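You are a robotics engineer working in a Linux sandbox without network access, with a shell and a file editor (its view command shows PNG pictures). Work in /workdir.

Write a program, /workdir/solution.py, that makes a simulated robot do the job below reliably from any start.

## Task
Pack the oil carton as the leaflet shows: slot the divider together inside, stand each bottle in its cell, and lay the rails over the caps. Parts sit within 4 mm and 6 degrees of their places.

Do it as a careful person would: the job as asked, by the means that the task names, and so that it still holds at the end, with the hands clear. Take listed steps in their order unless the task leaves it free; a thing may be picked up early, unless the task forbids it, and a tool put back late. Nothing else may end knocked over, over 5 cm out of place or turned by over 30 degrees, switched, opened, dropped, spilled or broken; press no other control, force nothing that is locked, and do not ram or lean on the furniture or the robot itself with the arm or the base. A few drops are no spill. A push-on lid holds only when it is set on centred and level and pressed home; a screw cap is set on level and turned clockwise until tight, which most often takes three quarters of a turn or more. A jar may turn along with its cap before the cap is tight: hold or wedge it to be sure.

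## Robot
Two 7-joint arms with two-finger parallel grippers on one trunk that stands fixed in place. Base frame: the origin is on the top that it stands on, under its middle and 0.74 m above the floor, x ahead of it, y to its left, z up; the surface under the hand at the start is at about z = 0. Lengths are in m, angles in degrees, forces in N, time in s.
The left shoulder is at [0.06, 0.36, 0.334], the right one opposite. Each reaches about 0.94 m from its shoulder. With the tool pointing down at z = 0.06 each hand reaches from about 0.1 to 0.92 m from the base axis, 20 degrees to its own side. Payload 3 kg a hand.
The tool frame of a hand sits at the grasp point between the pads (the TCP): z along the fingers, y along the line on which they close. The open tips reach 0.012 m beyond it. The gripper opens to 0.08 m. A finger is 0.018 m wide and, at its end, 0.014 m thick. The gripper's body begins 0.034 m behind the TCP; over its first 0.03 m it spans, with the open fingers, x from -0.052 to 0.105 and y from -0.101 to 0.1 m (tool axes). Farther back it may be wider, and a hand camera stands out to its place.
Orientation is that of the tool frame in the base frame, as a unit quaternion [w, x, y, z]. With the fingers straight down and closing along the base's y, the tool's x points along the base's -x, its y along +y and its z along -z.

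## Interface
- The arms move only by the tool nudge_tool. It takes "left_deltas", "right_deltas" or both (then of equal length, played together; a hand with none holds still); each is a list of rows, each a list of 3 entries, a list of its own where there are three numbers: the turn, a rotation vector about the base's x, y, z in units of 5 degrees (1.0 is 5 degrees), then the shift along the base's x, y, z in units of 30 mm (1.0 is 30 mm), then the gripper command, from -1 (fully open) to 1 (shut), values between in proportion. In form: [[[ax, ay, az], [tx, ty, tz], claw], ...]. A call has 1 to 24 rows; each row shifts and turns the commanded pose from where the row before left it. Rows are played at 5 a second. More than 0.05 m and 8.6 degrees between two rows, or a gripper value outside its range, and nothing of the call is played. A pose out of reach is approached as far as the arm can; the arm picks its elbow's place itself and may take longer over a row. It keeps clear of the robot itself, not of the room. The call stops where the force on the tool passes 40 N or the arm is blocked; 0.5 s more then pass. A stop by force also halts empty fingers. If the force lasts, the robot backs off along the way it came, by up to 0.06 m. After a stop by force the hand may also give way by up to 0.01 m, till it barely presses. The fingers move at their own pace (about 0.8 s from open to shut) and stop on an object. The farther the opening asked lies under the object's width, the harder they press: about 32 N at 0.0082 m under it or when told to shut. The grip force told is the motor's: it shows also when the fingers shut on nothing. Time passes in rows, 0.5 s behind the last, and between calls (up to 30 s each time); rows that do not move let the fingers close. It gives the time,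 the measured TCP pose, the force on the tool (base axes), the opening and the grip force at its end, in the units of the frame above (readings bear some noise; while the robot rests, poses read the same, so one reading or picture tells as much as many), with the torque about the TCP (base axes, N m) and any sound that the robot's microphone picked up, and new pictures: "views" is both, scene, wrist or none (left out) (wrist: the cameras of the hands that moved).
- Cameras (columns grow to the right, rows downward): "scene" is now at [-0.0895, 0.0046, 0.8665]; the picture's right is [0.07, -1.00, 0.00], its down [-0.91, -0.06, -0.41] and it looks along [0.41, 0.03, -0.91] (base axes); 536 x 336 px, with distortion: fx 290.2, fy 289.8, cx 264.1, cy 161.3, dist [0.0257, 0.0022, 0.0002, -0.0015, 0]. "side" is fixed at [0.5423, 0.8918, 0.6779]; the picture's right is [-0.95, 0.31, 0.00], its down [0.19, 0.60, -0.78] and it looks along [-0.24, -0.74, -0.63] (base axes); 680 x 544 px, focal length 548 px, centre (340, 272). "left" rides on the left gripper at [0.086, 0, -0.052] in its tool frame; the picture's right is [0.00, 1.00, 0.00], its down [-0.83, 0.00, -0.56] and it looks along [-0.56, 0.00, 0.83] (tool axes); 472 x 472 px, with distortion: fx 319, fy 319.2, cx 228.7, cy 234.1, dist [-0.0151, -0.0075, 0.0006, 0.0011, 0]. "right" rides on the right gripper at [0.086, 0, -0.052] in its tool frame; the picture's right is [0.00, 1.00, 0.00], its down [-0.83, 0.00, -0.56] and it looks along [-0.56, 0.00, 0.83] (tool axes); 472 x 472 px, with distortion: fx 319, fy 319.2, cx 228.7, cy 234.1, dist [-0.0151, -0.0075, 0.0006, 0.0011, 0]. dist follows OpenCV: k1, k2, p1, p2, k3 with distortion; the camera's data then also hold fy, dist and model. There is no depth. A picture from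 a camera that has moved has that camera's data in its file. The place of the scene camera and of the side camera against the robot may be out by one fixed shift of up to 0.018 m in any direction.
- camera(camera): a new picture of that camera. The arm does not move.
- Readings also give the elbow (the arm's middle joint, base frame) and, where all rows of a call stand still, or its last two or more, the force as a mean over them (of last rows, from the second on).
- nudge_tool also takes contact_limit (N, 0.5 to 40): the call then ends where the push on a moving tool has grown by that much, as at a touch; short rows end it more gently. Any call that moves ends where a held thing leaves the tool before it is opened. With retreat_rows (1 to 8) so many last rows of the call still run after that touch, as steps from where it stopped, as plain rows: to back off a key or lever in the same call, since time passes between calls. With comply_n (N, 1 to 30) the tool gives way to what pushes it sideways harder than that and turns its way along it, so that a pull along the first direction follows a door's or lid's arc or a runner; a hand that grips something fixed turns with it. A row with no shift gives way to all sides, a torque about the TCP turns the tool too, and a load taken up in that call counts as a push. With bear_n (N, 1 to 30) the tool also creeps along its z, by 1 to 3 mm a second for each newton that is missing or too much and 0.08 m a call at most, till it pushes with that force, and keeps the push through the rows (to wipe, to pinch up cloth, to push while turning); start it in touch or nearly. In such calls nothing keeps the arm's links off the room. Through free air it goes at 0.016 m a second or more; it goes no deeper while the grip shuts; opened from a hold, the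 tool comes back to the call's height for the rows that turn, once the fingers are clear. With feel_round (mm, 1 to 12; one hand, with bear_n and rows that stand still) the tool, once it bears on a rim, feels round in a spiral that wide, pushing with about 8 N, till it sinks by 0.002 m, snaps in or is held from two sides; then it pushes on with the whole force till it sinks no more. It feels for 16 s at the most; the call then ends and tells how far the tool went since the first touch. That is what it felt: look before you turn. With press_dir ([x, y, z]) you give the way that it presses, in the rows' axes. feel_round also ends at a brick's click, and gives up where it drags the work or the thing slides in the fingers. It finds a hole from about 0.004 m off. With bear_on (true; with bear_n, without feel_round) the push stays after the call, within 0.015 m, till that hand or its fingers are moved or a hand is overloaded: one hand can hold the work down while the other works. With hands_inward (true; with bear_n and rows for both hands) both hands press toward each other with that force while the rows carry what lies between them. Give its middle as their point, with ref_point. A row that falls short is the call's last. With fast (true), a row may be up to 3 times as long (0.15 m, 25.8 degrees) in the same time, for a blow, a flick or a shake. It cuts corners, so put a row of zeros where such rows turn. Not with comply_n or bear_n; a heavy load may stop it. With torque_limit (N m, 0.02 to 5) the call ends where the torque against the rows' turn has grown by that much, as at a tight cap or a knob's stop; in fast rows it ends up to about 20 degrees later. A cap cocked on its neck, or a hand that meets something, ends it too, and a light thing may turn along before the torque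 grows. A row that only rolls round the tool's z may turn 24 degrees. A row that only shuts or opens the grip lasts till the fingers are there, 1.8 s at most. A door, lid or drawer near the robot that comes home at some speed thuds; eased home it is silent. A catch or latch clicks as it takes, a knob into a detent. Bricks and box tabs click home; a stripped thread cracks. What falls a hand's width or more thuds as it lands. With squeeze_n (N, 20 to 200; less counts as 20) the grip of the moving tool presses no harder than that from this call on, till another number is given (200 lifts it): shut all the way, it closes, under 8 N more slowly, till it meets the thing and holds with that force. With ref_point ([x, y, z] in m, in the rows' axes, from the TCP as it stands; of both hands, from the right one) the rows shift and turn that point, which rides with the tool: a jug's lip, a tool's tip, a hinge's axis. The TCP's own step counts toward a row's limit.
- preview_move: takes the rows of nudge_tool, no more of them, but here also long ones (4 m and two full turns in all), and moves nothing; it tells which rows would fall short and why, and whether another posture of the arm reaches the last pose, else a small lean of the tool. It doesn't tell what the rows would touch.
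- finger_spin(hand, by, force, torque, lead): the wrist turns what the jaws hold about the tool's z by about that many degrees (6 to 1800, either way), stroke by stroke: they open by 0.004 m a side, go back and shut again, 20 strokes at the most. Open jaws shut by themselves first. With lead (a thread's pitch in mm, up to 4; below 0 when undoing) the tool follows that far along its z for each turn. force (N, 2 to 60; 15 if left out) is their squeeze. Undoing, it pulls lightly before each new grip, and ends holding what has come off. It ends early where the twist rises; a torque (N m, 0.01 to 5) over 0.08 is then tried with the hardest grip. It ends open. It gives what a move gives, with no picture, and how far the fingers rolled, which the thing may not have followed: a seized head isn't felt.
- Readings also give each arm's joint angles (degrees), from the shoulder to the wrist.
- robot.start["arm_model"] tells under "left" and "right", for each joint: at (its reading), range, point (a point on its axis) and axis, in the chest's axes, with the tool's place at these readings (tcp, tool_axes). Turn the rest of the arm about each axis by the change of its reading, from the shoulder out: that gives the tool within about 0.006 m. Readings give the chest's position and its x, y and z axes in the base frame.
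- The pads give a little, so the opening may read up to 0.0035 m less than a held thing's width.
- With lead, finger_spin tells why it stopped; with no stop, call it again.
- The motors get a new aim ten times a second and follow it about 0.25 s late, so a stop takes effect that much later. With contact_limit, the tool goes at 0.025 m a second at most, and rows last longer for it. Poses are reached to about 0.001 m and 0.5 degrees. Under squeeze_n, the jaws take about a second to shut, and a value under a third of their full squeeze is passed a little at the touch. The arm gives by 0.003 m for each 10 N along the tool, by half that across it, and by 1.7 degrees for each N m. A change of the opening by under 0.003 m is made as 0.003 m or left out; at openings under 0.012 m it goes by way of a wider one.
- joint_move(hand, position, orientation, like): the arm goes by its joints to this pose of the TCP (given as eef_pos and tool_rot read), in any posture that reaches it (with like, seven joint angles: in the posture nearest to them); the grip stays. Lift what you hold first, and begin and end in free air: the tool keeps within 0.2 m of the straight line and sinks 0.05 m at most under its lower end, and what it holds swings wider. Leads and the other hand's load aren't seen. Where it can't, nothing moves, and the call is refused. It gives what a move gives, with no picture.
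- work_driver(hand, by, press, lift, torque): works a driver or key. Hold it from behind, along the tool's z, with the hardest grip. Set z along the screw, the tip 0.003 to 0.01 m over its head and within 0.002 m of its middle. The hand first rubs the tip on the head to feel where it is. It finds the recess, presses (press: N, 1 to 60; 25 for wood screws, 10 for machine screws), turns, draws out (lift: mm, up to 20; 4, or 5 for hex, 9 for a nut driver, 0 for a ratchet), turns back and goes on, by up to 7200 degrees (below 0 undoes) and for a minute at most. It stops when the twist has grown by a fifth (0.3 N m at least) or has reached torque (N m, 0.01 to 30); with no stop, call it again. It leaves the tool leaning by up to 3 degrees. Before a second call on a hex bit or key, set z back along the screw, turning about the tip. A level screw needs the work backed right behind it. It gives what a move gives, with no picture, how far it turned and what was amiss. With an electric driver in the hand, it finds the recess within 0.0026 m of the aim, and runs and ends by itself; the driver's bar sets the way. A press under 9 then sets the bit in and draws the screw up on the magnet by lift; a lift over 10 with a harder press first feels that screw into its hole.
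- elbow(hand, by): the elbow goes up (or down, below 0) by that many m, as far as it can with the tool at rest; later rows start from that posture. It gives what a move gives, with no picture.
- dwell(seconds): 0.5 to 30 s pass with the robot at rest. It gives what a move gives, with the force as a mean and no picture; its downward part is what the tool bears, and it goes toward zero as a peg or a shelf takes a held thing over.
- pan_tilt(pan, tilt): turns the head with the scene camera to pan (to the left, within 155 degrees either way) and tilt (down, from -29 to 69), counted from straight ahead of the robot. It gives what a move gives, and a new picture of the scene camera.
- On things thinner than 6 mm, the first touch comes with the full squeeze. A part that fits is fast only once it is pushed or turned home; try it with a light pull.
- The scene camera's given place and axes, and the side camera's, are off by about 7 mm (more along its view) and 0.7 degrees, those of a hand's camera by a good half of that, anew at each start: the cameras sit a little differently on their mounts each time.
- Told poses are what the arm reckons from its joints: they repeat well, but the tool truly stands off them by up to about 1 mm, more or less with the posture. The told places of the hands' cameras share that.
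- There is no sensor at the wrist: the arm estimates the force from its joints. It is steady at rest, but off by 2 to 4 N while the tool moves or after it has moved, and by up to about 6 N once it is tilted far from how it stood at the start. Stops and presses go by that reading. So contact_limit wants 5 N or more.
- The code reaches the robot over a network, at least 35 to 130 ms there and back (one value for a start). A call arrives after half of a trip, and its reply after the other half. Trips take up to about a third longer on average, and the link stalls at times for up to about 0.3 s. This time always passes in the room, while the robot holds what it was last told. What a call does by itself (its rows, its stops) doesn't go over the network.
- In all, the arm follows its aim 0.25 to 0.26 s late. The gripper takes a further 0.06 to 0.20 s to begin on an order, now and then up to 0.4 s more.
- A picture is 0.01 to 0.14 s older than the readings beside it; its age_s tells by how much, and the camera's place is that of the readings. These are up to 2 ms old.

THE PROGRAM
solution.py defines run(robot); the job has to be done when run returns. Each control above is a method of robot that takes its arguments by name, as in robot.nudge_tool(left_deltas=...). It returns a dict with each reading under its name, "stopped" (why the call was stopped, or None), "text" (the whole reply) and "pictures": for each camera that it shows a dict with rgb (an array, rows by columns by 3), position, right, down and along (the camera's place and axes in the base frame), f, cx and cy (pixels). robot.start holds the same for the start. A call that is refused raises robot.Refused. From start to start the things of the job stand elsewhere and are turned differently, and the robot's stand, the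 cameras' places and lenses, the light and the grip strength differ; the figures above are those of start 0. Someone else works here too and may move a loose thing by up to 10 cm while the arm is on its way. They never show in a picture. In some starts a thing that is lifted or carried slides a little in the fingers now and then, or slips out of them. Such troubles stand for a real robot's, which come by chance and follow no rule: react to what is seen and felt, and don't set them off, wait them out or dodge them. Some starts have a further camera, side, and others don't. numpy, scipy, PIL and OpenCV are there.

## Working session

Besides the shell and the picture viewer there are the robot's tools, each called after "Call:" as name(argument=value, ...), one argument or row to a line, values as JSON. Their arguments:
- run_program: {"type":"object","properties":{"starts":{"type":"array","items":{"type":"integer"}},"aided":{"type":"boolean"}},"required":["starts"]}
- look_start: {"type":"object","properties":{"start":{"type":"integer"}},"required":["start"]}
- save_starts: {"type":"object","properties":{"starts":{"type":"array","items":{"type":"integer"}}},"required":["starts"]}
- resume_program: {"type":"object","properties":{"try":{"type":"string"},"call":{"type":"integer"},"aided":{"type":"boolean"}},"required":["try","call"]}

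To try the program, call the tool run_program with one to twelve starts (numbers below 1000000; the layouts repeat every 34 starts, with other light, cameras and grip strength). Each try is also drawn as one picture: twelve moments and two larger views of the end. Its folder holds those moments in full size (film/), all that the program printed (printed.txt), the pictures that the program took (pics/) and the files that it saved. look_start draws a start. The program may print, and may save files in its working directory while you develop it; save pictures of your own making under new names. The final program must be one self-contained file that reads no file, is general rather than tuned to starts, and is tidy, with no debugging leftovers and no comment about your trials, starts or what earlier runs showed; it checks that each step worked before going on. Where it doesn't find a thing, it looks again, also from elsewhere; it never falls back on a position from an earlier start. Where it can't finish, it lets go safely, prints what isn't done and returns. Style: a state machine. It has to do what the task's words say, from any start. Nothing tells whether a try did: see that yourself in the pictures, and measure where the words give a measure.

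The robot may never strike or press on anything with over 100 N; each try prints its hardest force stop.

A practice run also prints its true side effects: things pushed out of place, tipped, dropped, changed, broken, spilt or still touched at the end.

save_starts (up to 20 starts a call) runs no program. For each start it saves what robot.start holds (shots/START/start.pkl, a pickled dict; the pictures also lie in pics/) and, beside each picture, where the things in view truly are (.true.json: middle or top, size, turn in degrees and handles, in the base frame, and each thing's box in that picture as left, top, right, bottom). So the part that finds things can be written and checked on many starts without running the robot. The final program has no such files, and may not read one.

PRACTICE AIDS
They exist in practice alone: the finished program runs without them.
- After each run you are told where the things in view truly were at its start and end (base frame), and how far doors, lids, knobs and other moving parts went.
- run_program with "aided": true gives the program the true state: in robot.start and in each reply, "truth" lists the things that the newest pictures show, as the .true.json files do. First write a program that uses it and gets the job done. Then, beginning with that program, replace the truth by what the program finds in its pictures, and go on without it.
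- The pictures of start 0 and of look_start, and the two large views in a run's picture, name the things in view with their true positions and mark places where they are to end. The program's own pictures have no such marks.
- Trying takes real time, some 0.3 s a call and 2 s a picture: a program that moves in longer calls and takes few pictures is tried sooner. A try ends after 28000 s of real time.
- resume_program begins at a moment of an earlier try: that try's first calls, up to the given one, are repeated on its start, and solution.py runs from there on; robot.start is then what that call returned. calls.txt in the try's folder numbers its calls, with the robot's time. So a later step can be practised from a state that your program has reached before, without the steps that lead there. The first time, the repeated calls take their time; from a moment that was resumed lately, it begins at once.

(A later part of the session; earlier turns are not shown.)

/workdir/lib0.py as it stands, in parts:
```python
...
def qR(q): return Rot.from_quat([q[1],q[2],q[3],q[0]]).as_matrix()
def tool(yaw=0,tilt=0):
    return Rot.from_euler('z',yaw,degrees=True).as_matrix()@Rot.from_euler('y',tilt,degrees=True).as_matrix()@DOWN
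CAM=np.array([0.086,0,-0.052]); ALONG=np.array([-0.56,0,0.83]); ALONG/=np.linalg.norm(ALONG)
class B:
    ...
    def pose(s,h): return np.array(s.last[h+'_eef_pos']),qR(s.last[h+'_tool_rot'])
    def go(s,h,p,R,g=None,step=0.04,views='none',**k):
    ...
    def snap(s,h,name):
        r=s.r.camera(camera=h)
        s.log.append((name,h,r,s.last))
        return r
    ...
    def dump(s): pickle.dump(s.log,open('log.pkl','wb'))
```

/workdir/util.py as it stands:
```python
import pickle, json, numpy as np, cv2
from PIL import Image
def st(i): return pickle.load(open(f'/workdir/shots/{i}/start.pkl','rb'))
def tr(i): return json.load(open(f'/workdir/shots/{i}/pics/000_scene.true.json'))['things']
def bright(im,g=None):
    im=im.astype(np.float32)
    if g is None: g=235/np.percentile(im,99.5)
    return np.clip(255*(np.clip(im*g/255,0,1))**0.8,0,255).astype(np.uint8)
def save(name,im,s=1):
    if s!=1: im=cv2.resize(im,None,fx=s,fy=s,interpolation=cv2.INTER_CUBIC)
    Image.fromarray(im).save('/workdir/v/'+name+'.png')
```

View /workdir/v/a.png

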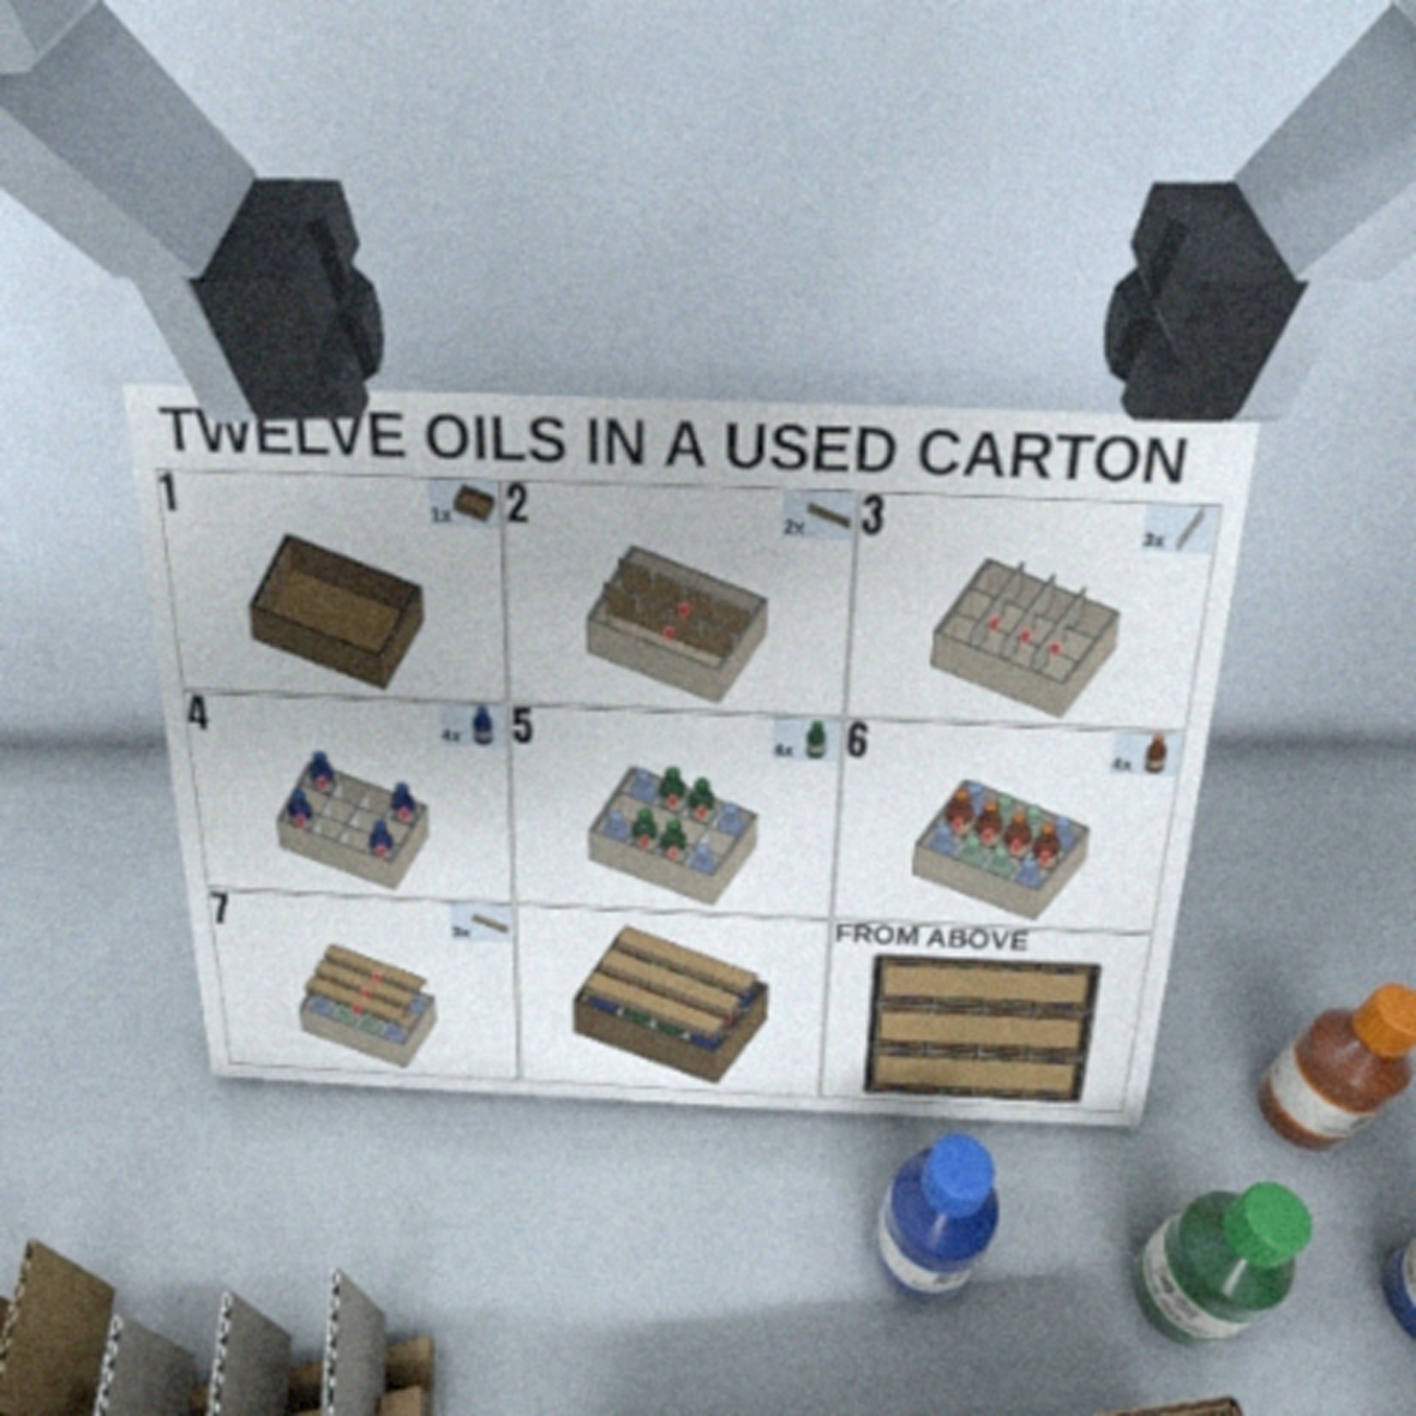

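View /workdir/v/b.png

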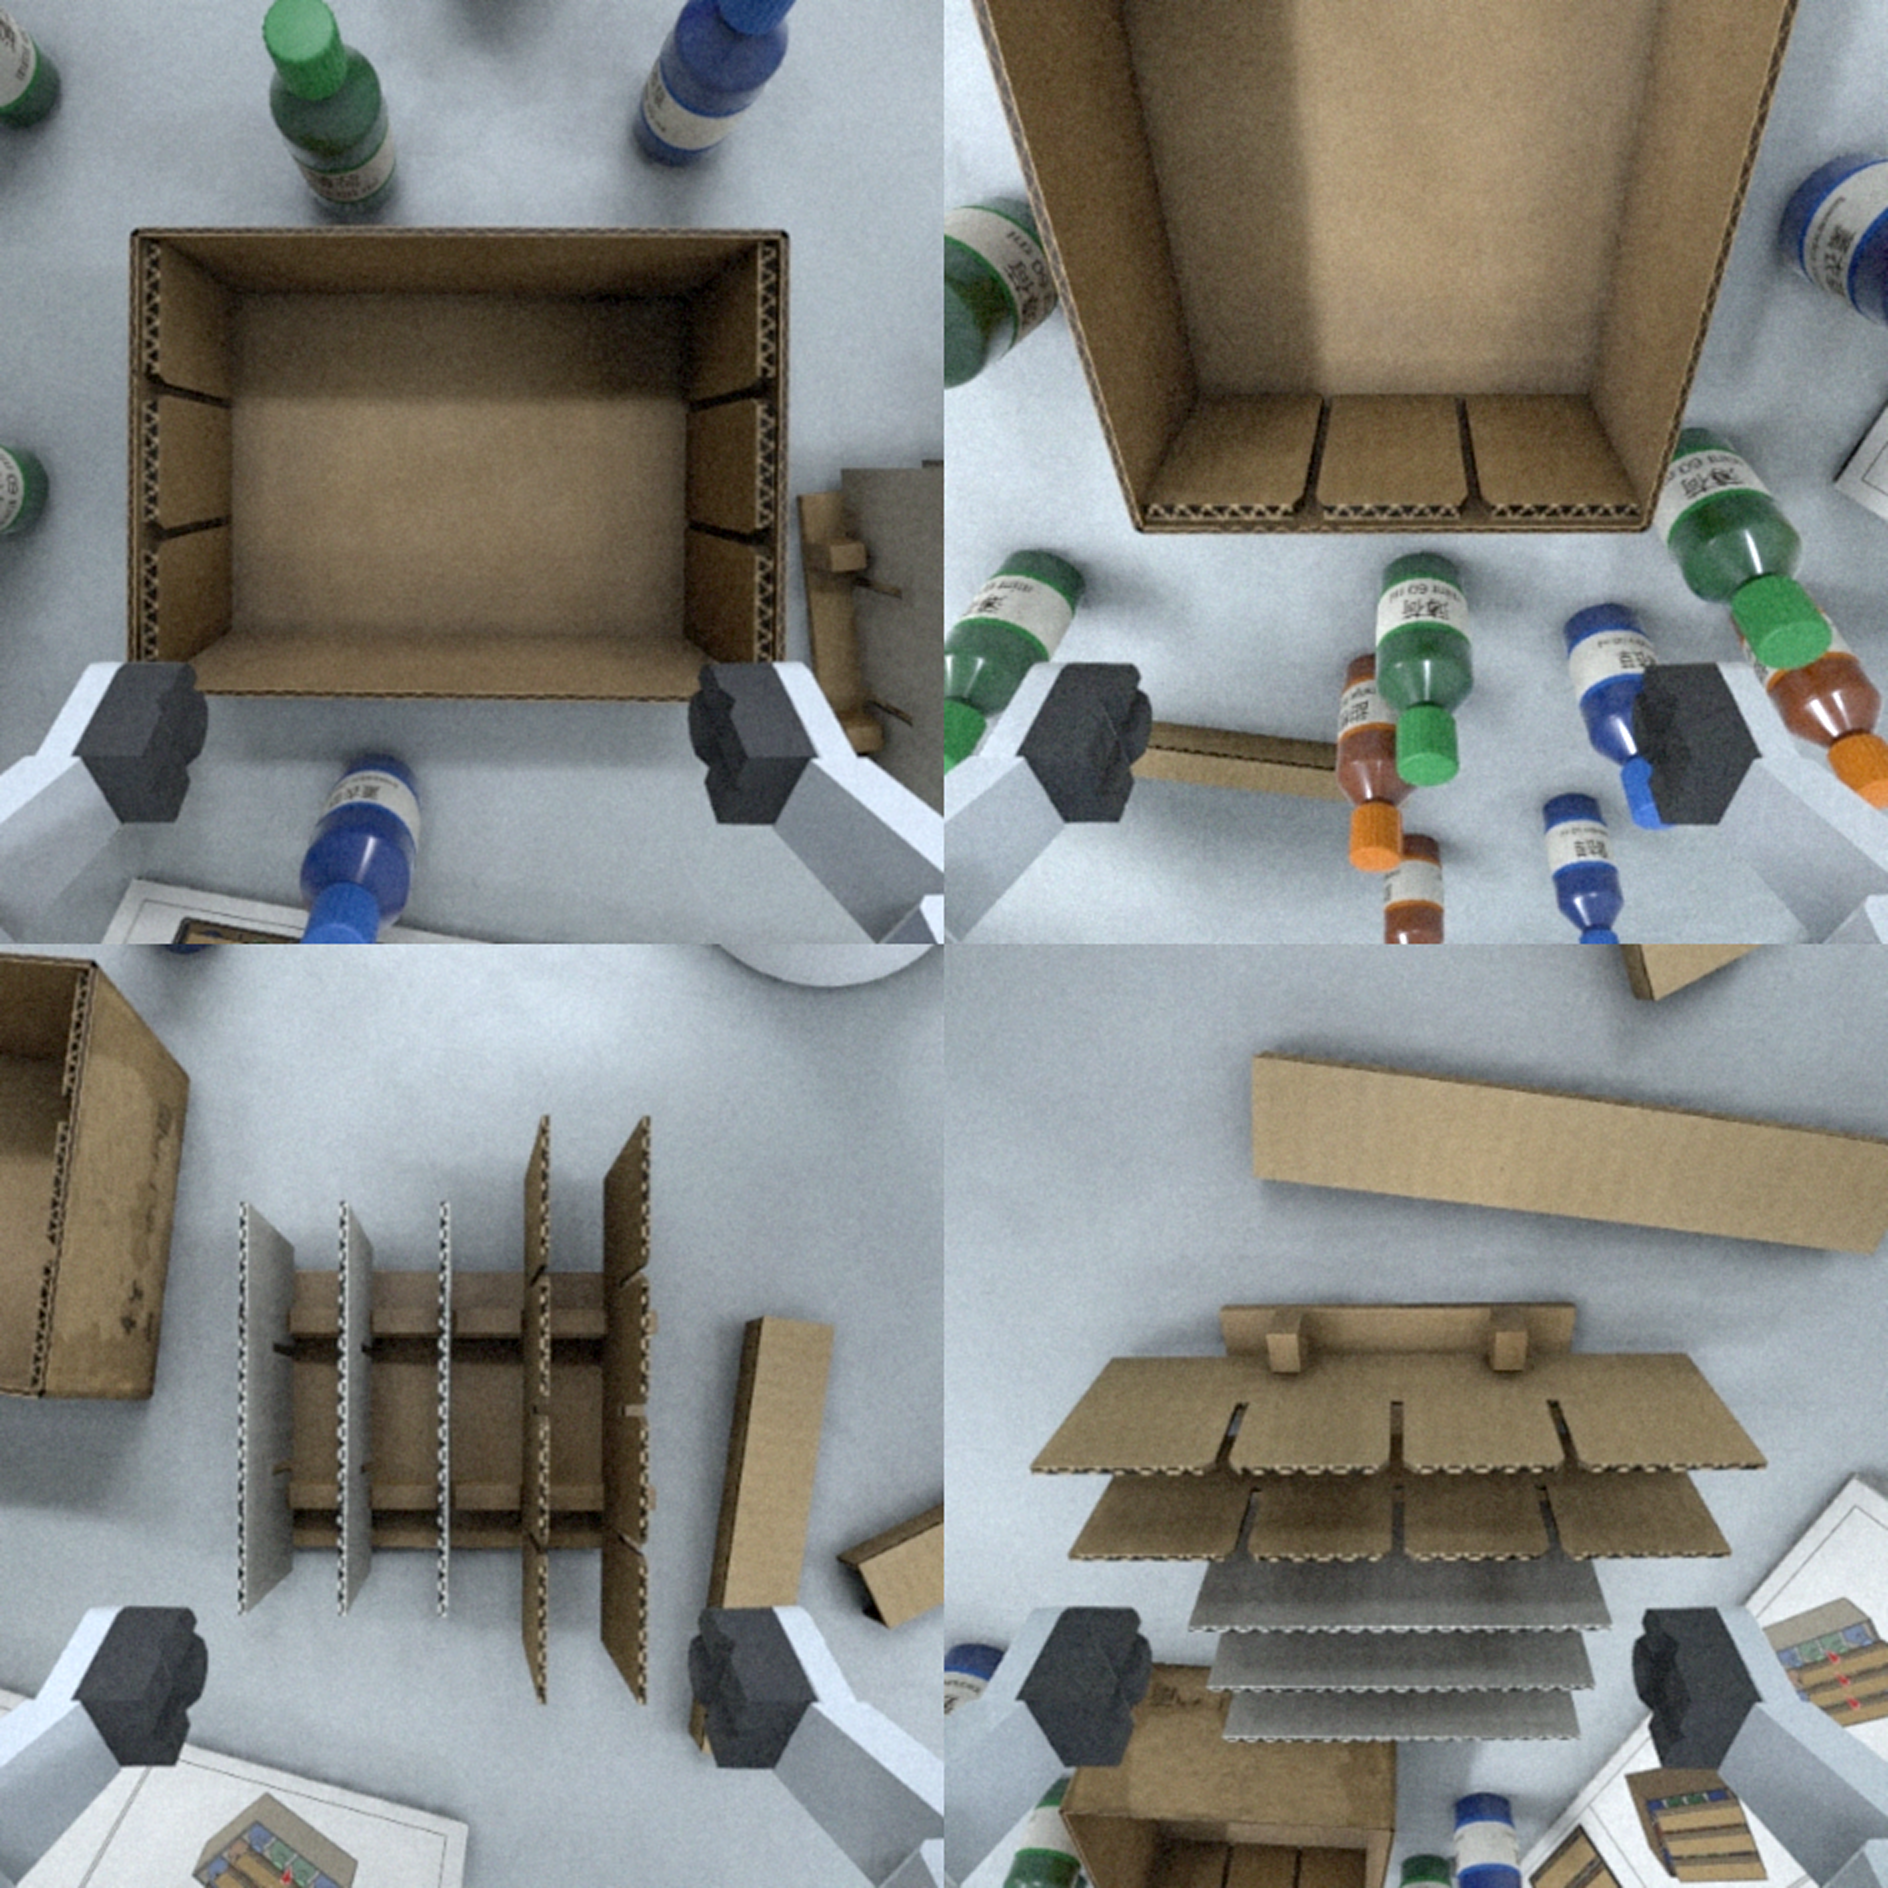

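View /workdir/v/c.png

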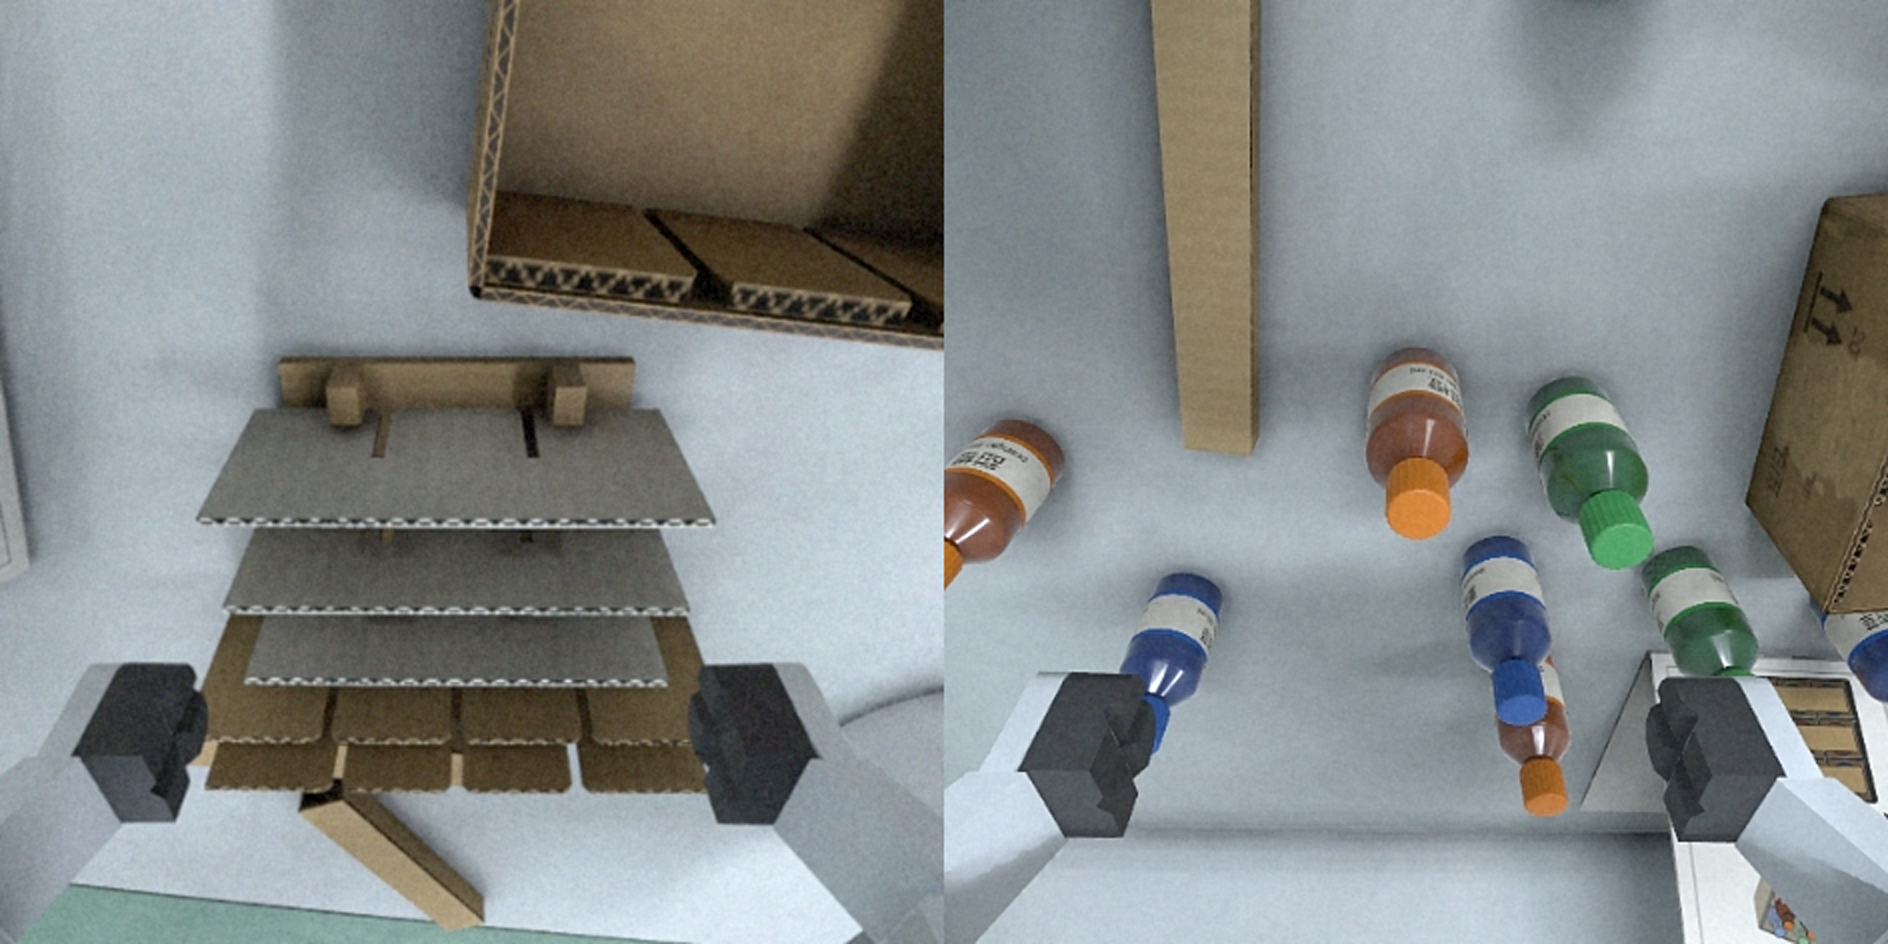

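```bash
cd /workdir; cat > t1.py <<'E'
from util import *
from lib0 import *
np.set_printoptions(precision=4,suppress=True,linewidth=200)
L=pickle.load(open('runs/003_start0/log.pkl','rb'))
s=st(0)
def fk(m,q):
    R=np.eye(3); t=np.zeros(3)
    for a,p,d in zip(m['axis'],m['point'],np.radians(np.array(q)-m['at'])):
        a=np.array(a)/np.linalg.norm(a); Ri=Rot.from_rotvec(a*d).as_matrix()
        t=t+R@(p-Ri@p); R=R@Ri
    return R@m['tcp']+t+[0,0,0.334], R@np.array(m['tool_axes']).T
for n,h,r,l in L:
    P=r['pictures'][h]; p=np.array(l[h+'_eef_pos']); R=qR(l[h+'_tool_rot'])
    C=np.c_[P['right'],P['down'],P['along']]
    pf,Rf=fk(s['arm_model'][h],l[h+'_joint angles'])
    print(n,R.T@(P['position']-p), Rot.from_matrix(R.T@C).as_euler('yxz',degrees=True), (pf-p)*1000, Rot.from_matrix(Rf@R.T).as_rotvec(degrees=True),P['age_s'],np.median(P['rgb'],axis=(0,1)))
for i in range(8):
    s=st(i)
    for h in ('left','right'):
        P=s['pictures'][h]; p=np.array(s[h+'_eef_pos']); R=qR(s[h+'_tool_rot']);C=np.c_[P['right'],P['down'],P['along']]
        m=s['arm_model'][h]
        print(i,h,R.T@(P['position']-p), Rot.from_matrix(R.T@C).as_euler('yxz',degrees=True),P['f'],P['cx'],P['cy'],P['dist'],s['chest position'],m['point'][0],np.array(m['tcp'])+[0,0,.334]-p)
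print(L[2][3]['text'])
E
python3 t1.py
```

```text
up [ 0.0855  0.0006 -0.0524] [ -0.0017 -34.2861  89.9984] [ 0.3141  0.1835 -0.1098] [ 0.0166 -0.0494 -0.0109] 0.095 [58. 63. 67.]
leaflet [ 0.0853  0.0005 -0.0525] [  0.0941 -34.1063  90.0804] [0.541  0.5195 0.1757] [ 0.063   0.0586 -0.0147] 0.088 [64. 68. 71.]
carton_top [ 0.0859  0.0007 -0.0529] [ -0.0099 -34.2406  89.9081] [-0.3637 -0.6839 -0.1319] [ 0.0384  0.0129 -0.0343] 0.09 [48. 50. 53.]
carton_top2 [ 0.0859  0.0009 -0.0529] [ -0.046  -34.5493  89.9198] [ 0.2163 -0.1976  0.179 ] [-0.0987 -0.1377 -0.0265] 0.089 [45. 43. 43.]
carton_end [ 0.0871  0.0005 -0.0525] [ -0.0124 -34.2143  89.8273] [0.2068 0.2743 0.0522] [0.0342 0.0171 0.1161] 0.088 [42. 41. 33.]
rack_top [ 0.0861 -0.     -0.0531] [  0.0321 -34.2164  89.9889] [-0.1181  0.2375  0.1948] [0.023  0.1043 0.0015] 0.114 [57. 60. 63.]
rack_side [ 0.0873  0.0016 -0.0524] [  0.0819 -34.4264  89.997 ] [ 0.2449  0.4832 -0.116 ] [0.0304 0.0674 0.1246] 0.112 [54. 54. 48.]
rack_side2 [ 0.0861 -0.0008 -0.0527] [  0.0121 -34.1889  89.9446] [0.5638 0.3003 0.1699] [ 0.0615 -0.0517 -0.0175] 0.088 [49. 53. 54.]
rails [ 0.0861 -0.0006 -0.0527] [ -0.064  -34.3714  89.9198] [ 0.1599  0.4333 -0.1008] [ 0.1416 -0.0435 -0.0598] 0.116 [55. 58. 60.]
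rails2 [ 0.0859 -0.0006 -0.0527] [  0.0415 -34.3242  89.9935] [ 0.055   0.1176 -0.0436] [ 0.1428  0.0756 -0.0963] 0.094 [55. 59. 61.]
bottles [ 0.0871  0.0003 -0.0515] [  0.1424 -34.2095  90.0847] [0.0452 0.158  0.2152] [ 0.0416 -0.1172 -0.0008] 0.101 [55. 58. 60.]
bottles2 [ 0.0871  0.0002 -0.0515] [  0.072  -34.2495  90.0343] [-0.1092  0.1362 -0.1295] [ 0.0616 -0.0073 -0.0094] 0.098 [59. 63. 65.]
0 left [ 0.0857  0.0006 -0.0522] [  0.0108 -34.2607  89.9775] 319.0 228.7 234.1 [-0.0151 -0.0075  0.0006  0.0011  0.    ] [-0.0003, 0.0, 0.3339] [0.06, 0.36, 0.0] [ 0.0001 -0.0002 -0.0001]
0 right [ 0.0868  0.0004 -0.0514] [  0.0493 -34.2415  89.9857] 319.0 228.7 234.1 [-0.0151 -0.0075  0.0006  0.0011  0.    ] [-0.0003, 0.0, 0.3339] [0.06, -0.36, 0.0] [0. 0. 0.]
1 left [ 0.0872 -0.0002 -0.0522] [  0.1031 -34.1635  90.1103] 319.0 228.7 234.1 [-0.0151 -0.0075  0.0006  0.0011  0.    ] [-0.0001, 0.0, 0.3338] [0.06, 0.36, 0.0] [-0.0001 -0.0003 -0.0001]
1 right [ 0.0862 -0.0003 -0.0514] [  0.0769 -34.2321  90.0957] 319.0 228.7 234.1 [-0.0151 -0.0075  0.0006  0.0011  0.    ] [-0.0001, 0.0, 0.3338] [0.06, -0.36, 0.0] [-0.0001  0.0001  0.    ]
2 left [ 0.0854 -0.0006 -0.0523] [  0.097  -34.2459  90.0549] 319.0 228.7 234.1 [-0.0151 -0.0075  0.0006  0.0011  0.    ] [0.0001, 0.0, 0.3339] [0.06, 0.36, 0.0] [ 0.     -0.0001 -0.0001]
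2 right [ 0.0865  0.0008 -0.0515] [  0.1018 -34.2987  90.1308] 319.0 228.7 234.1 [-0.0151 -0.0075  0.0006  0.0011  0.    ] [0.0001, 0.0, 0.3339] [0.06, -0.36, 0.0] [0.     0.0001 0.    ]
3 left [ 0.0874 -0.0002 -0.0523] [ -0.0414 -34.3066  89.9151] 319.0 228.7 234.1 [-0.0151 -0.0075  0.0006  0.0011  0.    ] [0.0001, -0.0, 0.3338] [0.06, 0.36, 0.0] [ 0.     -0.0003  0.    ]
3 right [ 0.0861 -0.0003 -0.0513] [ -0.0399 -34.2748  89.9573] 319.0 228.7 234.1 [-0.0151 -0.0075  0.0006  0.0011  0.    ] [0.0001, -0.0, 0.3338] [0.06, -0.36, 0.0] [-0.0001 -0.0001 -0.0001]
4 left [ 0.0857  0.0004 -0.0523] [ -0.1554 -34.2493  89.862 ] 319.0 228.7 234.1 [-0.0151 -0.0075  0.0006  0.0011  0.    ] [-0.0, 0.0001, 0.3338] [0.06, 0.36, 0.0] [ 0.     -0.0002 -0.0001]
4 right [ 0.087   0.     -0.0515] [ -0.0778 -34.2541  89.9106] 319.0 228.7 234.1 [-0.0151 -0.0075  0.0006  0.0011  0.    ] [-0.0, 0.0001, 0.3338] [0.06, -0.36, 0.0] [-0.0001 -0.0001 -0.0001]
5 left [ 0.0869 -0.0011 -0.0525] [  0.0391 -34.2114  90.0784] 319.0 228.7 234.1 [-0.0151 -0.0075  0.0006  0.0011  0.    ] [0.0001, -0.0001, 0.334] [0.06, 0.36, 0.0] [-0.0001 -0.0003  0.    ]
5 right [ 0.0857  0.0003 -0.0514] [  0.0272 -34.2288  90.065 ] 319.0 228.7 234.1 [-0.0151 -0.0075  0.0006  0.0011  0.    ] [0.0001, -0.0001, 0.334] [0.06, -0.36, 0.0] [-0.0003  0.      0.    ]
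6 left [ 0.0859  0.0012 -0.0524] [ -0.0149 -34.1541  89.93  ] 319.0 228.7 234.1 [-0.0151 -0.0075  0.0006  0.0011  0.    ] [-0.0001, -0.0001, 0.3342] [0.06, 0.36, 0.0] [ 0.0003 -0.0002  0.    ]
6 right [ 0.0867 -0.0002 -0.0514] [  0.0287 -34.0969  90.0201] 319.0 228.7 234.1 [-0.0151 -0.0075  0.0006  0.0011  0.    ] [-0.0001, -0.0001, 0.3342] [0.06, -0.36, 0.0] [ 0.     -0.0002  0.0002]
7 left [ 0.0853  0.0003 -0.0526] [  0.0148 -34.2256  89.8728] 319.0 228.7 234.1 [-0.0151 -0.0075  0.0006  0.0011  0.    ] [-0.0001, -0.0001, 0.3338] [0.06, 0.36, 0.0] [0.     0.0001 0.0001]
7 right [ 0.0866  0.0004 -0.0515] [  0.0167 -34.1875  89.9747] 319.0 228.7 234.1 [-0.0151 -0.0075  0.0006  0.0011  0.    ] [-0.0001, -0.0001, 0.3338] [0.06, -0.36, 0.0] [-0.0002 -0.0003  0.0001]
time: 4.9
left_eef_pos: [0.3584, -0.0005, 0.2497]
left_tool_rot: [-0.296, 0.004, 0.955, 0.002]
left_ft_force: [0.0, 1.0, -0.4]
left_ft_torque: [-0.01, 0.01, 0.14]
left_opening: 0.08
left_grasp_force: 0.1
left_joint angles: [29.9, 7.5, 12.2, 121.2, 20.9, 79.2, 32.8]
left_elbow: [0.1562, 0.285, 0.637]
right_eef_pos: [0.4862, -0.4036, 0.3628]
right_tool_rot: [0.0, -0.001, 1.0, 0.0]
right_ft_force: [-0.6, -0.9, 0.3]
right_ft_torque: [0.13, 0.06, 0.03]
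right_opening: 0.08
right_grasp_force: 0.1
right_joint angles: [-5.0, -22.1, -0.7, 137.2, -0.3, 64.9, -5.7]
right_elbow: [0.0181, -0.3569, 0.6581]
left joints allow a turn about the tool's z of: [240.0, -80.0]
chest position: [-0.0003, 0.0, 0.3339]
chest axes: [[1.0, 0.0, 0.0], [0.0, 1.0, 0.0], [0.0, 0.0, 1.0]]
head pan, tilt: [3.8, 65.7]
```

```bash
cd /workdir; cat >> lib0.py <<'E'

def skew(a): return np.array([[0,-a[2],a[1]],[a[2],0,-a[0]],[-a[1],a[0],0]])
class Kin:
    def __init__(s,start,h):
        m=start['arm_model'][h]; c=np.array(start['chest position'])
        s.at=np.array(m['at']); s.lo,s.hi=np.array(m['range']).T
        s.ax=np.array(m['axis']); s.ax/=np.linalg.norm(s.ax,axis=1)[:,None]
        s.pt=np.array(m['point'])+c; s.tcp=np.array(m['tcp'])+c; s.R=Rot.from_matrix(np.array(m['tool_axes']).T).as_matrix()
        s.K=np.array([skew(a) for a in s.ax]); s.K2=s.K@s.K
    def fk(s,q):
        d=np.radians(q-s.at); Ri=np.eye(3)+np.sin(d)[:,None,None]*s.K+(1-np.cos(d))[:,None,None]*s.K2
        R=np.eye(3); t=np.zeros(3); P=np.zeros((7,3)); A=np.zeros((7,3))
        for i in range(7):
            P[i]=R@s.pt[i]+t; A[i]=R@s.ax[i]; R=R@Ri[i]; t=P[i]-R@s.pt[i]
        return R@s.tcp+t,R@s.R,P,A
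    def ik(s,p,R,q0=None):
        q=np.array([0,0,0,130,0,60,0.]) if q0 is None else np.array(q0,float)
        nom=np.array([0,0,0,120,0,70,-45.]); w=np.array([.3,.3,1,0,.5,.2,.02])/60**2
        for it in range(150):
            pp,RR,P,A=s.fk(q)
            e=np.r_[p-pp,0.3*Rot.from_matrix(R@RR.T).as_rotvec()]
            J=np.radians(np.r_[np.cross(A,pp-P).T,0.3*A.T])
            lo=np.maximum(0,s.lo+12-q); hi=np.maximum(0,q-s.hi+12)
            g=w*(q-nom)+(hi-lo)*0.02; H=np.diag(w+0.02*((lo>0)|(hi>0))+3e-4)
            k=1e5
            dq=np.linalg.solve(k*J.T@J+H,k*J.T@e-g)
            q=q+dq*min(1,15/np.abs(dq).max())
            if np.abs(dq).max()<0.02: break
        return q,np.linalg.norm(e)
def jm(b,K,h,p,R,q0=None):
    q,e=K.ik(np.array(p),R,q0)
    x=Rot.from_matrix(R).as_quat()
    t0=b.last['time']
    try:
        b.last=b.r.joint_move(hand=h,position=[float(v) for v in p],orientation=[float(x[i]) for i in (3,0,1,2)],like=[float(v) for v in q])
    except b.r.Refused as ex:
        print('REFUSED',ex,q.round(),e); return False
    p1,R1=b.pose(h)
    print(h,'jm dt %.1f'%(b.last['time']-t0),b.last['stopped'],'err',np.round((p1-p)*1000,1),np.round(Rot.from_matrix(R1@R.T).as_rotvec(degrees=True),2),'q',q.round(),round(e,4),b.last[h+'_joint angles'],'F',b.last[h+'_ft_force'])
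    return True
E
cat lib0.py > solution.py; cat >> solution.py <<'E'
def run(robot):
    T0=time.time()
    b=B(robot); K={h:Kin(robot.start,h) for h in ('left','right')}
    c=np.array([t['centre'] for t in robot.start['truth'] if t['name']=='oil carton'][0])
    for h in K:
        p,R=b.pose(h); b.go(h,np.r_[p[:2]-[.03,0],0.42],R)
    park={'left':[0.3,0.62,0.45],'right':[0.3,-0.62,0.45]}
    for h in K: jm(b,K[h],h,park[h],tool(0))
    print(b.last['text'])
    for h in K:
        sg=1 if h=='right' else -1
        for i,(yaw,tilt,dist) in enumerate([(0,0,.26),(0,20,.3),(60*sg,15,.25),(120*sg,10,.25),(170*sg,10,.25),(90*sg,34,.25),(30*sg,34,.22),(-40*sg,10,.25),(-10*sg,0,.2)]):
            R=tool(yaw,tilt); cam=c+[0,0,.02]-dist*R@ALONG
            if jm(b,K[h],h,cam-R@CAM,R):
                b.snap(h,'c%d'%i)
        p,R=b.pose(h)
        print(robot.preview_move(**{h+'_deltas':[[[0,0,0],[0,0,-1],-1],[[0,0,0],[0,sg*30,0],-1]]}))
        jm(b,K[h],h,[0.4,-sg*0.6,0.25],tool(0))
        for g in (-1,-.5,0,.5,1,-1):
            p,R=b.pose(h)
            b.last=robot.nudge_tool(**{h+'_deltas':[[[0,0,0],[0,0,0],g]]*2}); print(b.last['time'],b.last[h+'_opening'],b.last[h+'_eef_pos'],b.last[h+'_tool_rot'])
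            b.snap(h,'g%.1f'%g)
        jm(b,K[h],h,park[h],tool(0))
    b.dump(); print(time.time()-T0)
E
```

```text
(no output)
```

Call:
run_program(
  starts=[2,8],
  aided=true,
)

```text
start 2: the program ran to its end; ended at 72 s after 70 calls; force stops 0; side effects: none; picture: runs/004_start2/film.png
truly, at the start (base frame, m): oil carton middle [0.314, 0.02, 0.038], turned -90.0 degrees; short strip middle [0.417, 0.164, 0.039], turned 179.0 degrees; short strip middle [0.418, 0.199, 0.039], turned 179.0 degrees; short strip middle [0.418, 0.234, 0.039], turned 179.0 degrees; long strip middle [0.419, 0.269, 0.039], turned 179.0 degrees; long strip middle [0.42, 0.304, 0.039], turned 179.0 degrees; blue oil bottle middle [0.128, -0.022, 0.048], turned 34.0 degrees; green oil bottle middle [0.065, -0.226, 0.048], turned -88.0 degrees; green oil bottle middle [0.299, -0.153, 0.048], turned -53.0 degrees; blue oil bottle middle [0.293, -0.275, 0.048], turned -153.0 degrees; orange oil bottle middle [0.399, -0.262, 0.048], turned -2.0 degrees; orange oil bottle middle [0.517, -0.246, 0.048], turned 170.0 degrees; orange oil bottle middle [0.19, -0.128, 0.048], turned -124.0 degrees; orange oil bottle middle [0.41, -0.186, 0.048], turned 135.0 degrees; blue oil bottle middle [0.434, -0.073, 0.048], turned -37.0 degrees; green oil bottle middle [0.344, -0.369, 0.048], turned 15.0 degrees
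truly, at the end (base frame, m): oil carton middle [0.314, 0.02, 0.038], turned -90.0 degrees; short strip middle [0.417, 0.164, 0.039], turned 179.0 degrees; short strip middle [0.418, 0.199, 0.039], turned 179.0 degrees; short strip middle [0.418, 0.234, 0.039], turned 179.0 degrees; long strip middle [0.419, 0.269, 0.039], turned 179.0 degrees; long strip middle [0.42, 0.304, 0.039], turned 179.0 degrees; blue oil bottle middle [0.128, -0.022, 0.048], turned 34.0 degrees; green oil bottle middle [0.065, -0.226, 0.048], turned -88.0 degrees; green oil bottle middle [0.299, -0.153, 0.048], turned -53.0 degrees; blue oil bottle middle [0.293, -0.275, 0.048], turned -153.0 degrees; orange oil bottle middle [0.399, -0.262, 0.048], turned -2.0 degrees; orange oil bottle middle [0.517, -0.246, 0.048], turned 170.0 degrees; orange oil bottle middle [0.19, -0.128, 0.048], turned -124.0 degrees; orange oil bottle middle [0.41, -0.186, 0.048], turned 135.0 degrees; blue oil bottle middle [0.434, -0.073, 0.048], turned -37.0 degrees; green oil bottle middle [0.344, -0.369, 0.048], turned 15.0 degrees
 [0.008, 0.07]}, {'name': 'long strip', 'centre': [0.419, 0.269, 0.039], 'size': [0.205, 0.003, 0.062], 'yaw': 179.0, 'tilt': 0, 'foot_top_z': [0.008, 0.07]}, {'name': 'long strip', 'centre': [0.42, 0.304, 0.039], 'size': [0.205, 0.003, 0.062], 'yaw': 179.0, 'tilt': 0, 'foot_top_z': [0.008, 0.07]}, {'name': 'blue oil bottle', 'centre': [0.128, -0.022, 0.048], 'size': [0.04, 0.04, 0.095], 'yaw': 34.0, 'tilt': 0, 'foot_top_z': [0.0, 0.095]}, {'name': 'green oil bottle', 'centre': [0.065, -0.226, 0.048], 'size': [0.04, 0.04, 0.095], 'yaw': -88.0, 'tilt': 0, 'foot_top_z': [0.0, 0.095]}, {'name': 'green oil bottle', 'centre': [0.299, -0.153, 0.048], 'size': [0.04, 0.04, 0.095], 'yaw': -53.0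, 'tilt': 0, 'foot_top_z': [0.0, 0.095]}, {'name': 'blue oil bottle', 'centre': [0.293, -0.275, 0.048], 'size': [0.04, 0.04, 0.095], 'yaw': -153.0, 'tilt': 0, 'foot_top_z': [0.0, 0.095]}, {'name': 'orange oil bottle', 'centre': [0.399, -0.262, 0.048], 'size': [0.04, 0.04, 0.095], 'yaw': -2.0, 'tilt': 0, 'foot_top_z': [0.0, 0.095]}, {'name': 'orange oil bottle', 'centre': [0.517, -0.246, 0.048], 'size': [0.04, 0.04, 0.095], 'yaw': 170.0, 'tilt': 0, 'foot_top_z': [0.0, 0.095]}, {'name': 'orange oil bottle', 'centre': [0.19, -0.128, 0.048], 'size': [0.04, 0.04, 0.095], 'yaw': -124.0, 'tilt': 0, 'foot_top_z': [0.0, 0.095]}, {'name': 'orange oil bottle', 'centre': [0.41, -0.186, 0.048], 'size': [0.04, 0.04, 0.095], 'yaw': 135.0, 'tilt': 0, 'foot_top_z': [0.0, 0.095]}, {'name': 'blue oil bottle', 'centre': [0.434, -0.073, 0.048], 'size': [0.04, 0.04, 0.095], 'yaw': -37.0, 'tilt': 0, 'foot_top_z': [0.0, 0.095]}, {'name': 'green oil bottle', 'centre': [0.344, -0.369, 0.048], 'size': [0.04, 0.04, 0.095], 'yaw': 15.0, 'tilt': 0, 'foot_top_z': [0.0, 0.095]}], 'pictures': {}}
right jm dt 3.5 None err [-0.3 -0.5  0.1] [-0.23  0.   -0.11] q [-28. -16.  -8. 149.  -3.  47. -33.] 0.0 [-27.1, -16.2, -8.3, 149.4, -3.3, 46.6, -32.6] F [-1.2, 3.3, 1.7]
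62.6 0.08 [0.3999, -0.6002, 0.25] [0.0, 0.001, 1.0, -0.002]
64.1 0.06 [0.3999, -0.6002, 0.25] [0.0, 0.001, 1.0, -0.002]
65.3 0.04 [0.3999, -0.6002, 0.2499] [0.0, 0.001, 1.0, -0.002]
66.7 0.02 [0.3999, -0.6002, 0.2499] [0.0, 0.001, 1.0, -0.002]
67.9 0.0 [0.3999, -0.6003, 0.2499] [0.0, 0.001, 1.0, -0.002]
69.7 0.08 [0.3999, -0.6003, 0.2498] [0.0, 0.001, 1.0, -0.002]
right jm dt 1.8 None err [-0.3  0.2  0.4] [0.   0.   0.11] q [-34. -38. -10. 136.  -6.  81. -41.] 0.0 [-32.8, -38.3, -10.9, 136.2, -6.8, 81.6, -40.4] F [1.1, 0.5, 3.8]
41.894365310668945

start 8: the program ran to its end; ended at 70 s after 70 calls; force stops 0; side effects: none; picture: runs/004_start8/film.png
truly, at the start (base frame, m): oil carton middle [0.314, 0.02, 0.038], turned -90.0 degrees; short strip middle [0.297, 0.163, 0.039], turned 180.0 degrees; short strip middle [0.298, 0.198, 0.039], turned 180.0 degrees; short strip middle [0.298, 0.233, 0.039], turned 180.0 degrees; long strip middle [0.298, 0.268, 0.039], turned 180.0 degrees; long strip middle [0.298, 0.303, 0.039], turned 180.0 degrees; blue oil bottle middle [0.44, 0.059, 0.048], turned -42.0 degrees; green oil bottle middle [0.193, 0.002, 0.048], turned 111.0 degrees; green oil bottle middle [0.245, -0.44, 0.048], turned -117.0 degrees; blue oil bottle middle [0.278, -0.229, 0.048], turned 94.0 degrees; orange oil bottle middle [0.15, -0.168, 0.048], turned 169.0 degrees; orange oil bottle middle [0.135, -0.074, 0.048], turned 110.0 degrees; orange oil bottle middle [0.238, -0.15, 0.048], turned -57.0 degrees; orange oil bottle middle [0.556, -0.287, 0.048], turned 49.0 degrees; blue oil bottle middle [0.361, -0.293, 0.048], turned 78.0 degrees; green oil bottle middle [0.34, -0.137, 0.048], turned -157.0 degrees
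truly, at the end (base frame, m): oil carton middle [0.314, 0.02, 0.038], turned -90.0 degrees; short strip middle [0.297, 0.163, 0.039], turned 180.0 degrees; short strip middle [0.298, 0.198, 0.039], turned 180.0 degrees; short strip middle [0.298, 0.233, 0.039], turned 180.0 degrees; long strip middle [0.298, 0.268, 0.039], turned 180.0 degrees; long strip middle [0.298, 0.303, 0.039], turned 180.0 degrees; blue oil bottle middle [0.44, 0.059, 0.048], turned -42.0 degrees; green oil bottle middle [0.193, 0.002, 0.048], turned 111.0 degrees; green oil bottle middle [0.245, -0.44, 0.048], turned -117.0 degrees; blue oil bottle middle [0.278, -0.229, 0.048], turned 94.0 degrees; orange oil bottle middle [0.15, -0.168, 0.048], turned 169.0 degrees; orange oil bottle middle [0.135, -0.074, 0.048], turned 110.0 degrees; orange oil bottle middle [0.238, -0.15, 0.048], turned -57.0 degrees; orange oil bottle middle [0.556, -0.287, 0.048], turned 49.0 degrees; blue oil bottle middle [0.361, -0.293, 0.048], turned 78.0 degrees; green oil bottle middle [0.34, -0.137, 0.048], turned -157.0 degrees
ame': 'long strip', 'centre': [0.298, 0.268, 0.039], 'size': [0.205, 0.003, 0.062], 'yaw': 180.0, 'tilt': 0, 'foot_top_z': [0.008, 0.07]}, {'name': 'long strip', 'centre': [0.298, 0.303, 0.039], 'size': [0.205, 0.003, 0.062], 'yaw': 180.0, 'tilt': 0, 'foot_top_z': [0.008, 0.07]}, {'name': 'blue oil bottle', 'centre': [0.44, 0.059, 0.048], 'size': [0.04, 0.04, 0.095], 'yaw': -42.0, 'tilt': 0, 'foot_top_z': [0.0, 0.095]}, {'name': 'green oil bottle', 'centre': [0.193, 0.002, 0.048], 'size': [0.04, 0.04, 0.095], 'yaw': 111.0, 'tilt': 0, 'foot_top_z': [0.0, 0.095]}, {'name': 'green oil bottle', 'centre': [0.245, -0.44, 0.048], 'size': [0.04, 0.04, 0.095], 'yaw': -117.0, 'tilt': 0, 'foot_top_z':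 [0.0, 0.095]}, {'name': 'blue oil bottle', 'centre': [0.278, -0.229, 0.048], 'size': [0.04, 0.04, 0.095], 'yaw': 94.0, 'tilt': 0, 'foot_top_z': [0.0, 0.095]}, {'name': 'orange oil bottle', 'centre': [0.15, -0.168, 0.048], 'size': [0.04, 0.04, 0.095], 'yaw': 169.0, 'tilt': 0, 'foot_top_z': [0.0, 0.095]}, {'name': 'orange oil bottle', 'centre': [0.135, -0.074, 0.048], 'size': [0.04, 0.04, 0.095], 'yaw': 110.0, 'tilt': 0, 'foot_top_z': [0.0, 0.095]}, {'name': 'orange oil bottle', 'centre': [0.238, -0.15, 0.048], 'size': [0.04, 0.04, 0.095], 'yaw': -57.0, 'tilt': 0, 'foot_top_z': [0.0, 0.095]}, {'name': 'orange oil bottle', 'centre': [0.556, -0.287, 0.048], 'size': [0.04, 0.04, 0.095], 'yaw': 49.0, 'tilt': 0, 'foot_top_z': [0.0, 0.095]}, {'name': 'blue oil bottle', 'centre': [0.361, -0.293, 0.048], 'size': [0.04, 0.04, 0.095], 'yaw': 78.0, 'tilt': 0, 'foot_top_z': [0.0, 0.095]}, {'name': 'green oil bottle', 'centre': [0.34, -0.137, 0.048], 'size': [0.04, 0.04, 0.095], 'yaw': -157.0, 'tilt': 0, 'foot_top_z': [0.0, 0.095]}], 'pictures': {}}
right jm dt 3.2 None err [ 0.  -0.3  0.3] [-0.11 -0.23 -0.23] q [-28. -16.  -8. 149.  -3.  47. -33.] 0.0 [-26.3, -16.2, -9.0, 149.4, -3.4, 46.5, -32.5] F [1.0, 0.6, 1.7]
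61.7 0.0799 [0.4001, -0.6003, 0.2503] [0.001, 0.002, 1.0, -0.001]
63.0 0.06 [0.4001, -0.6003, 0.2502] [0.001, 0.002, 1.0, -0.001]
64.2 0.0401 [0.4001, -0.6003, 0.2502] [0.001, 0.002, 1.0, -0.001]
65.7 0.0199 [0.4001, -0.6003, 0.2501] [0.001, 0.002, 1.0, -0.001]
66.9 0.0 [0.4001, -0.6003, 0.2501] [0.001, 0.002, 1.0, -0.001]
68.6 0.0799 [0.4001, -0.6003, 0.25] [0.001, 0.002, 1.0, -0.001]
right jm dt 1.6 None err [-0.5  0.1 -0.3] [-0.11 -0.23  0.34] q [-34. -38. -10. 136.  -6.  81. -41.] 0.0 [-32.4, -38.5, -11.2, 136.5, -7.0, 81.3, -40.5] F [0.9, -0.4, 0.4]
42.75682783126831
```

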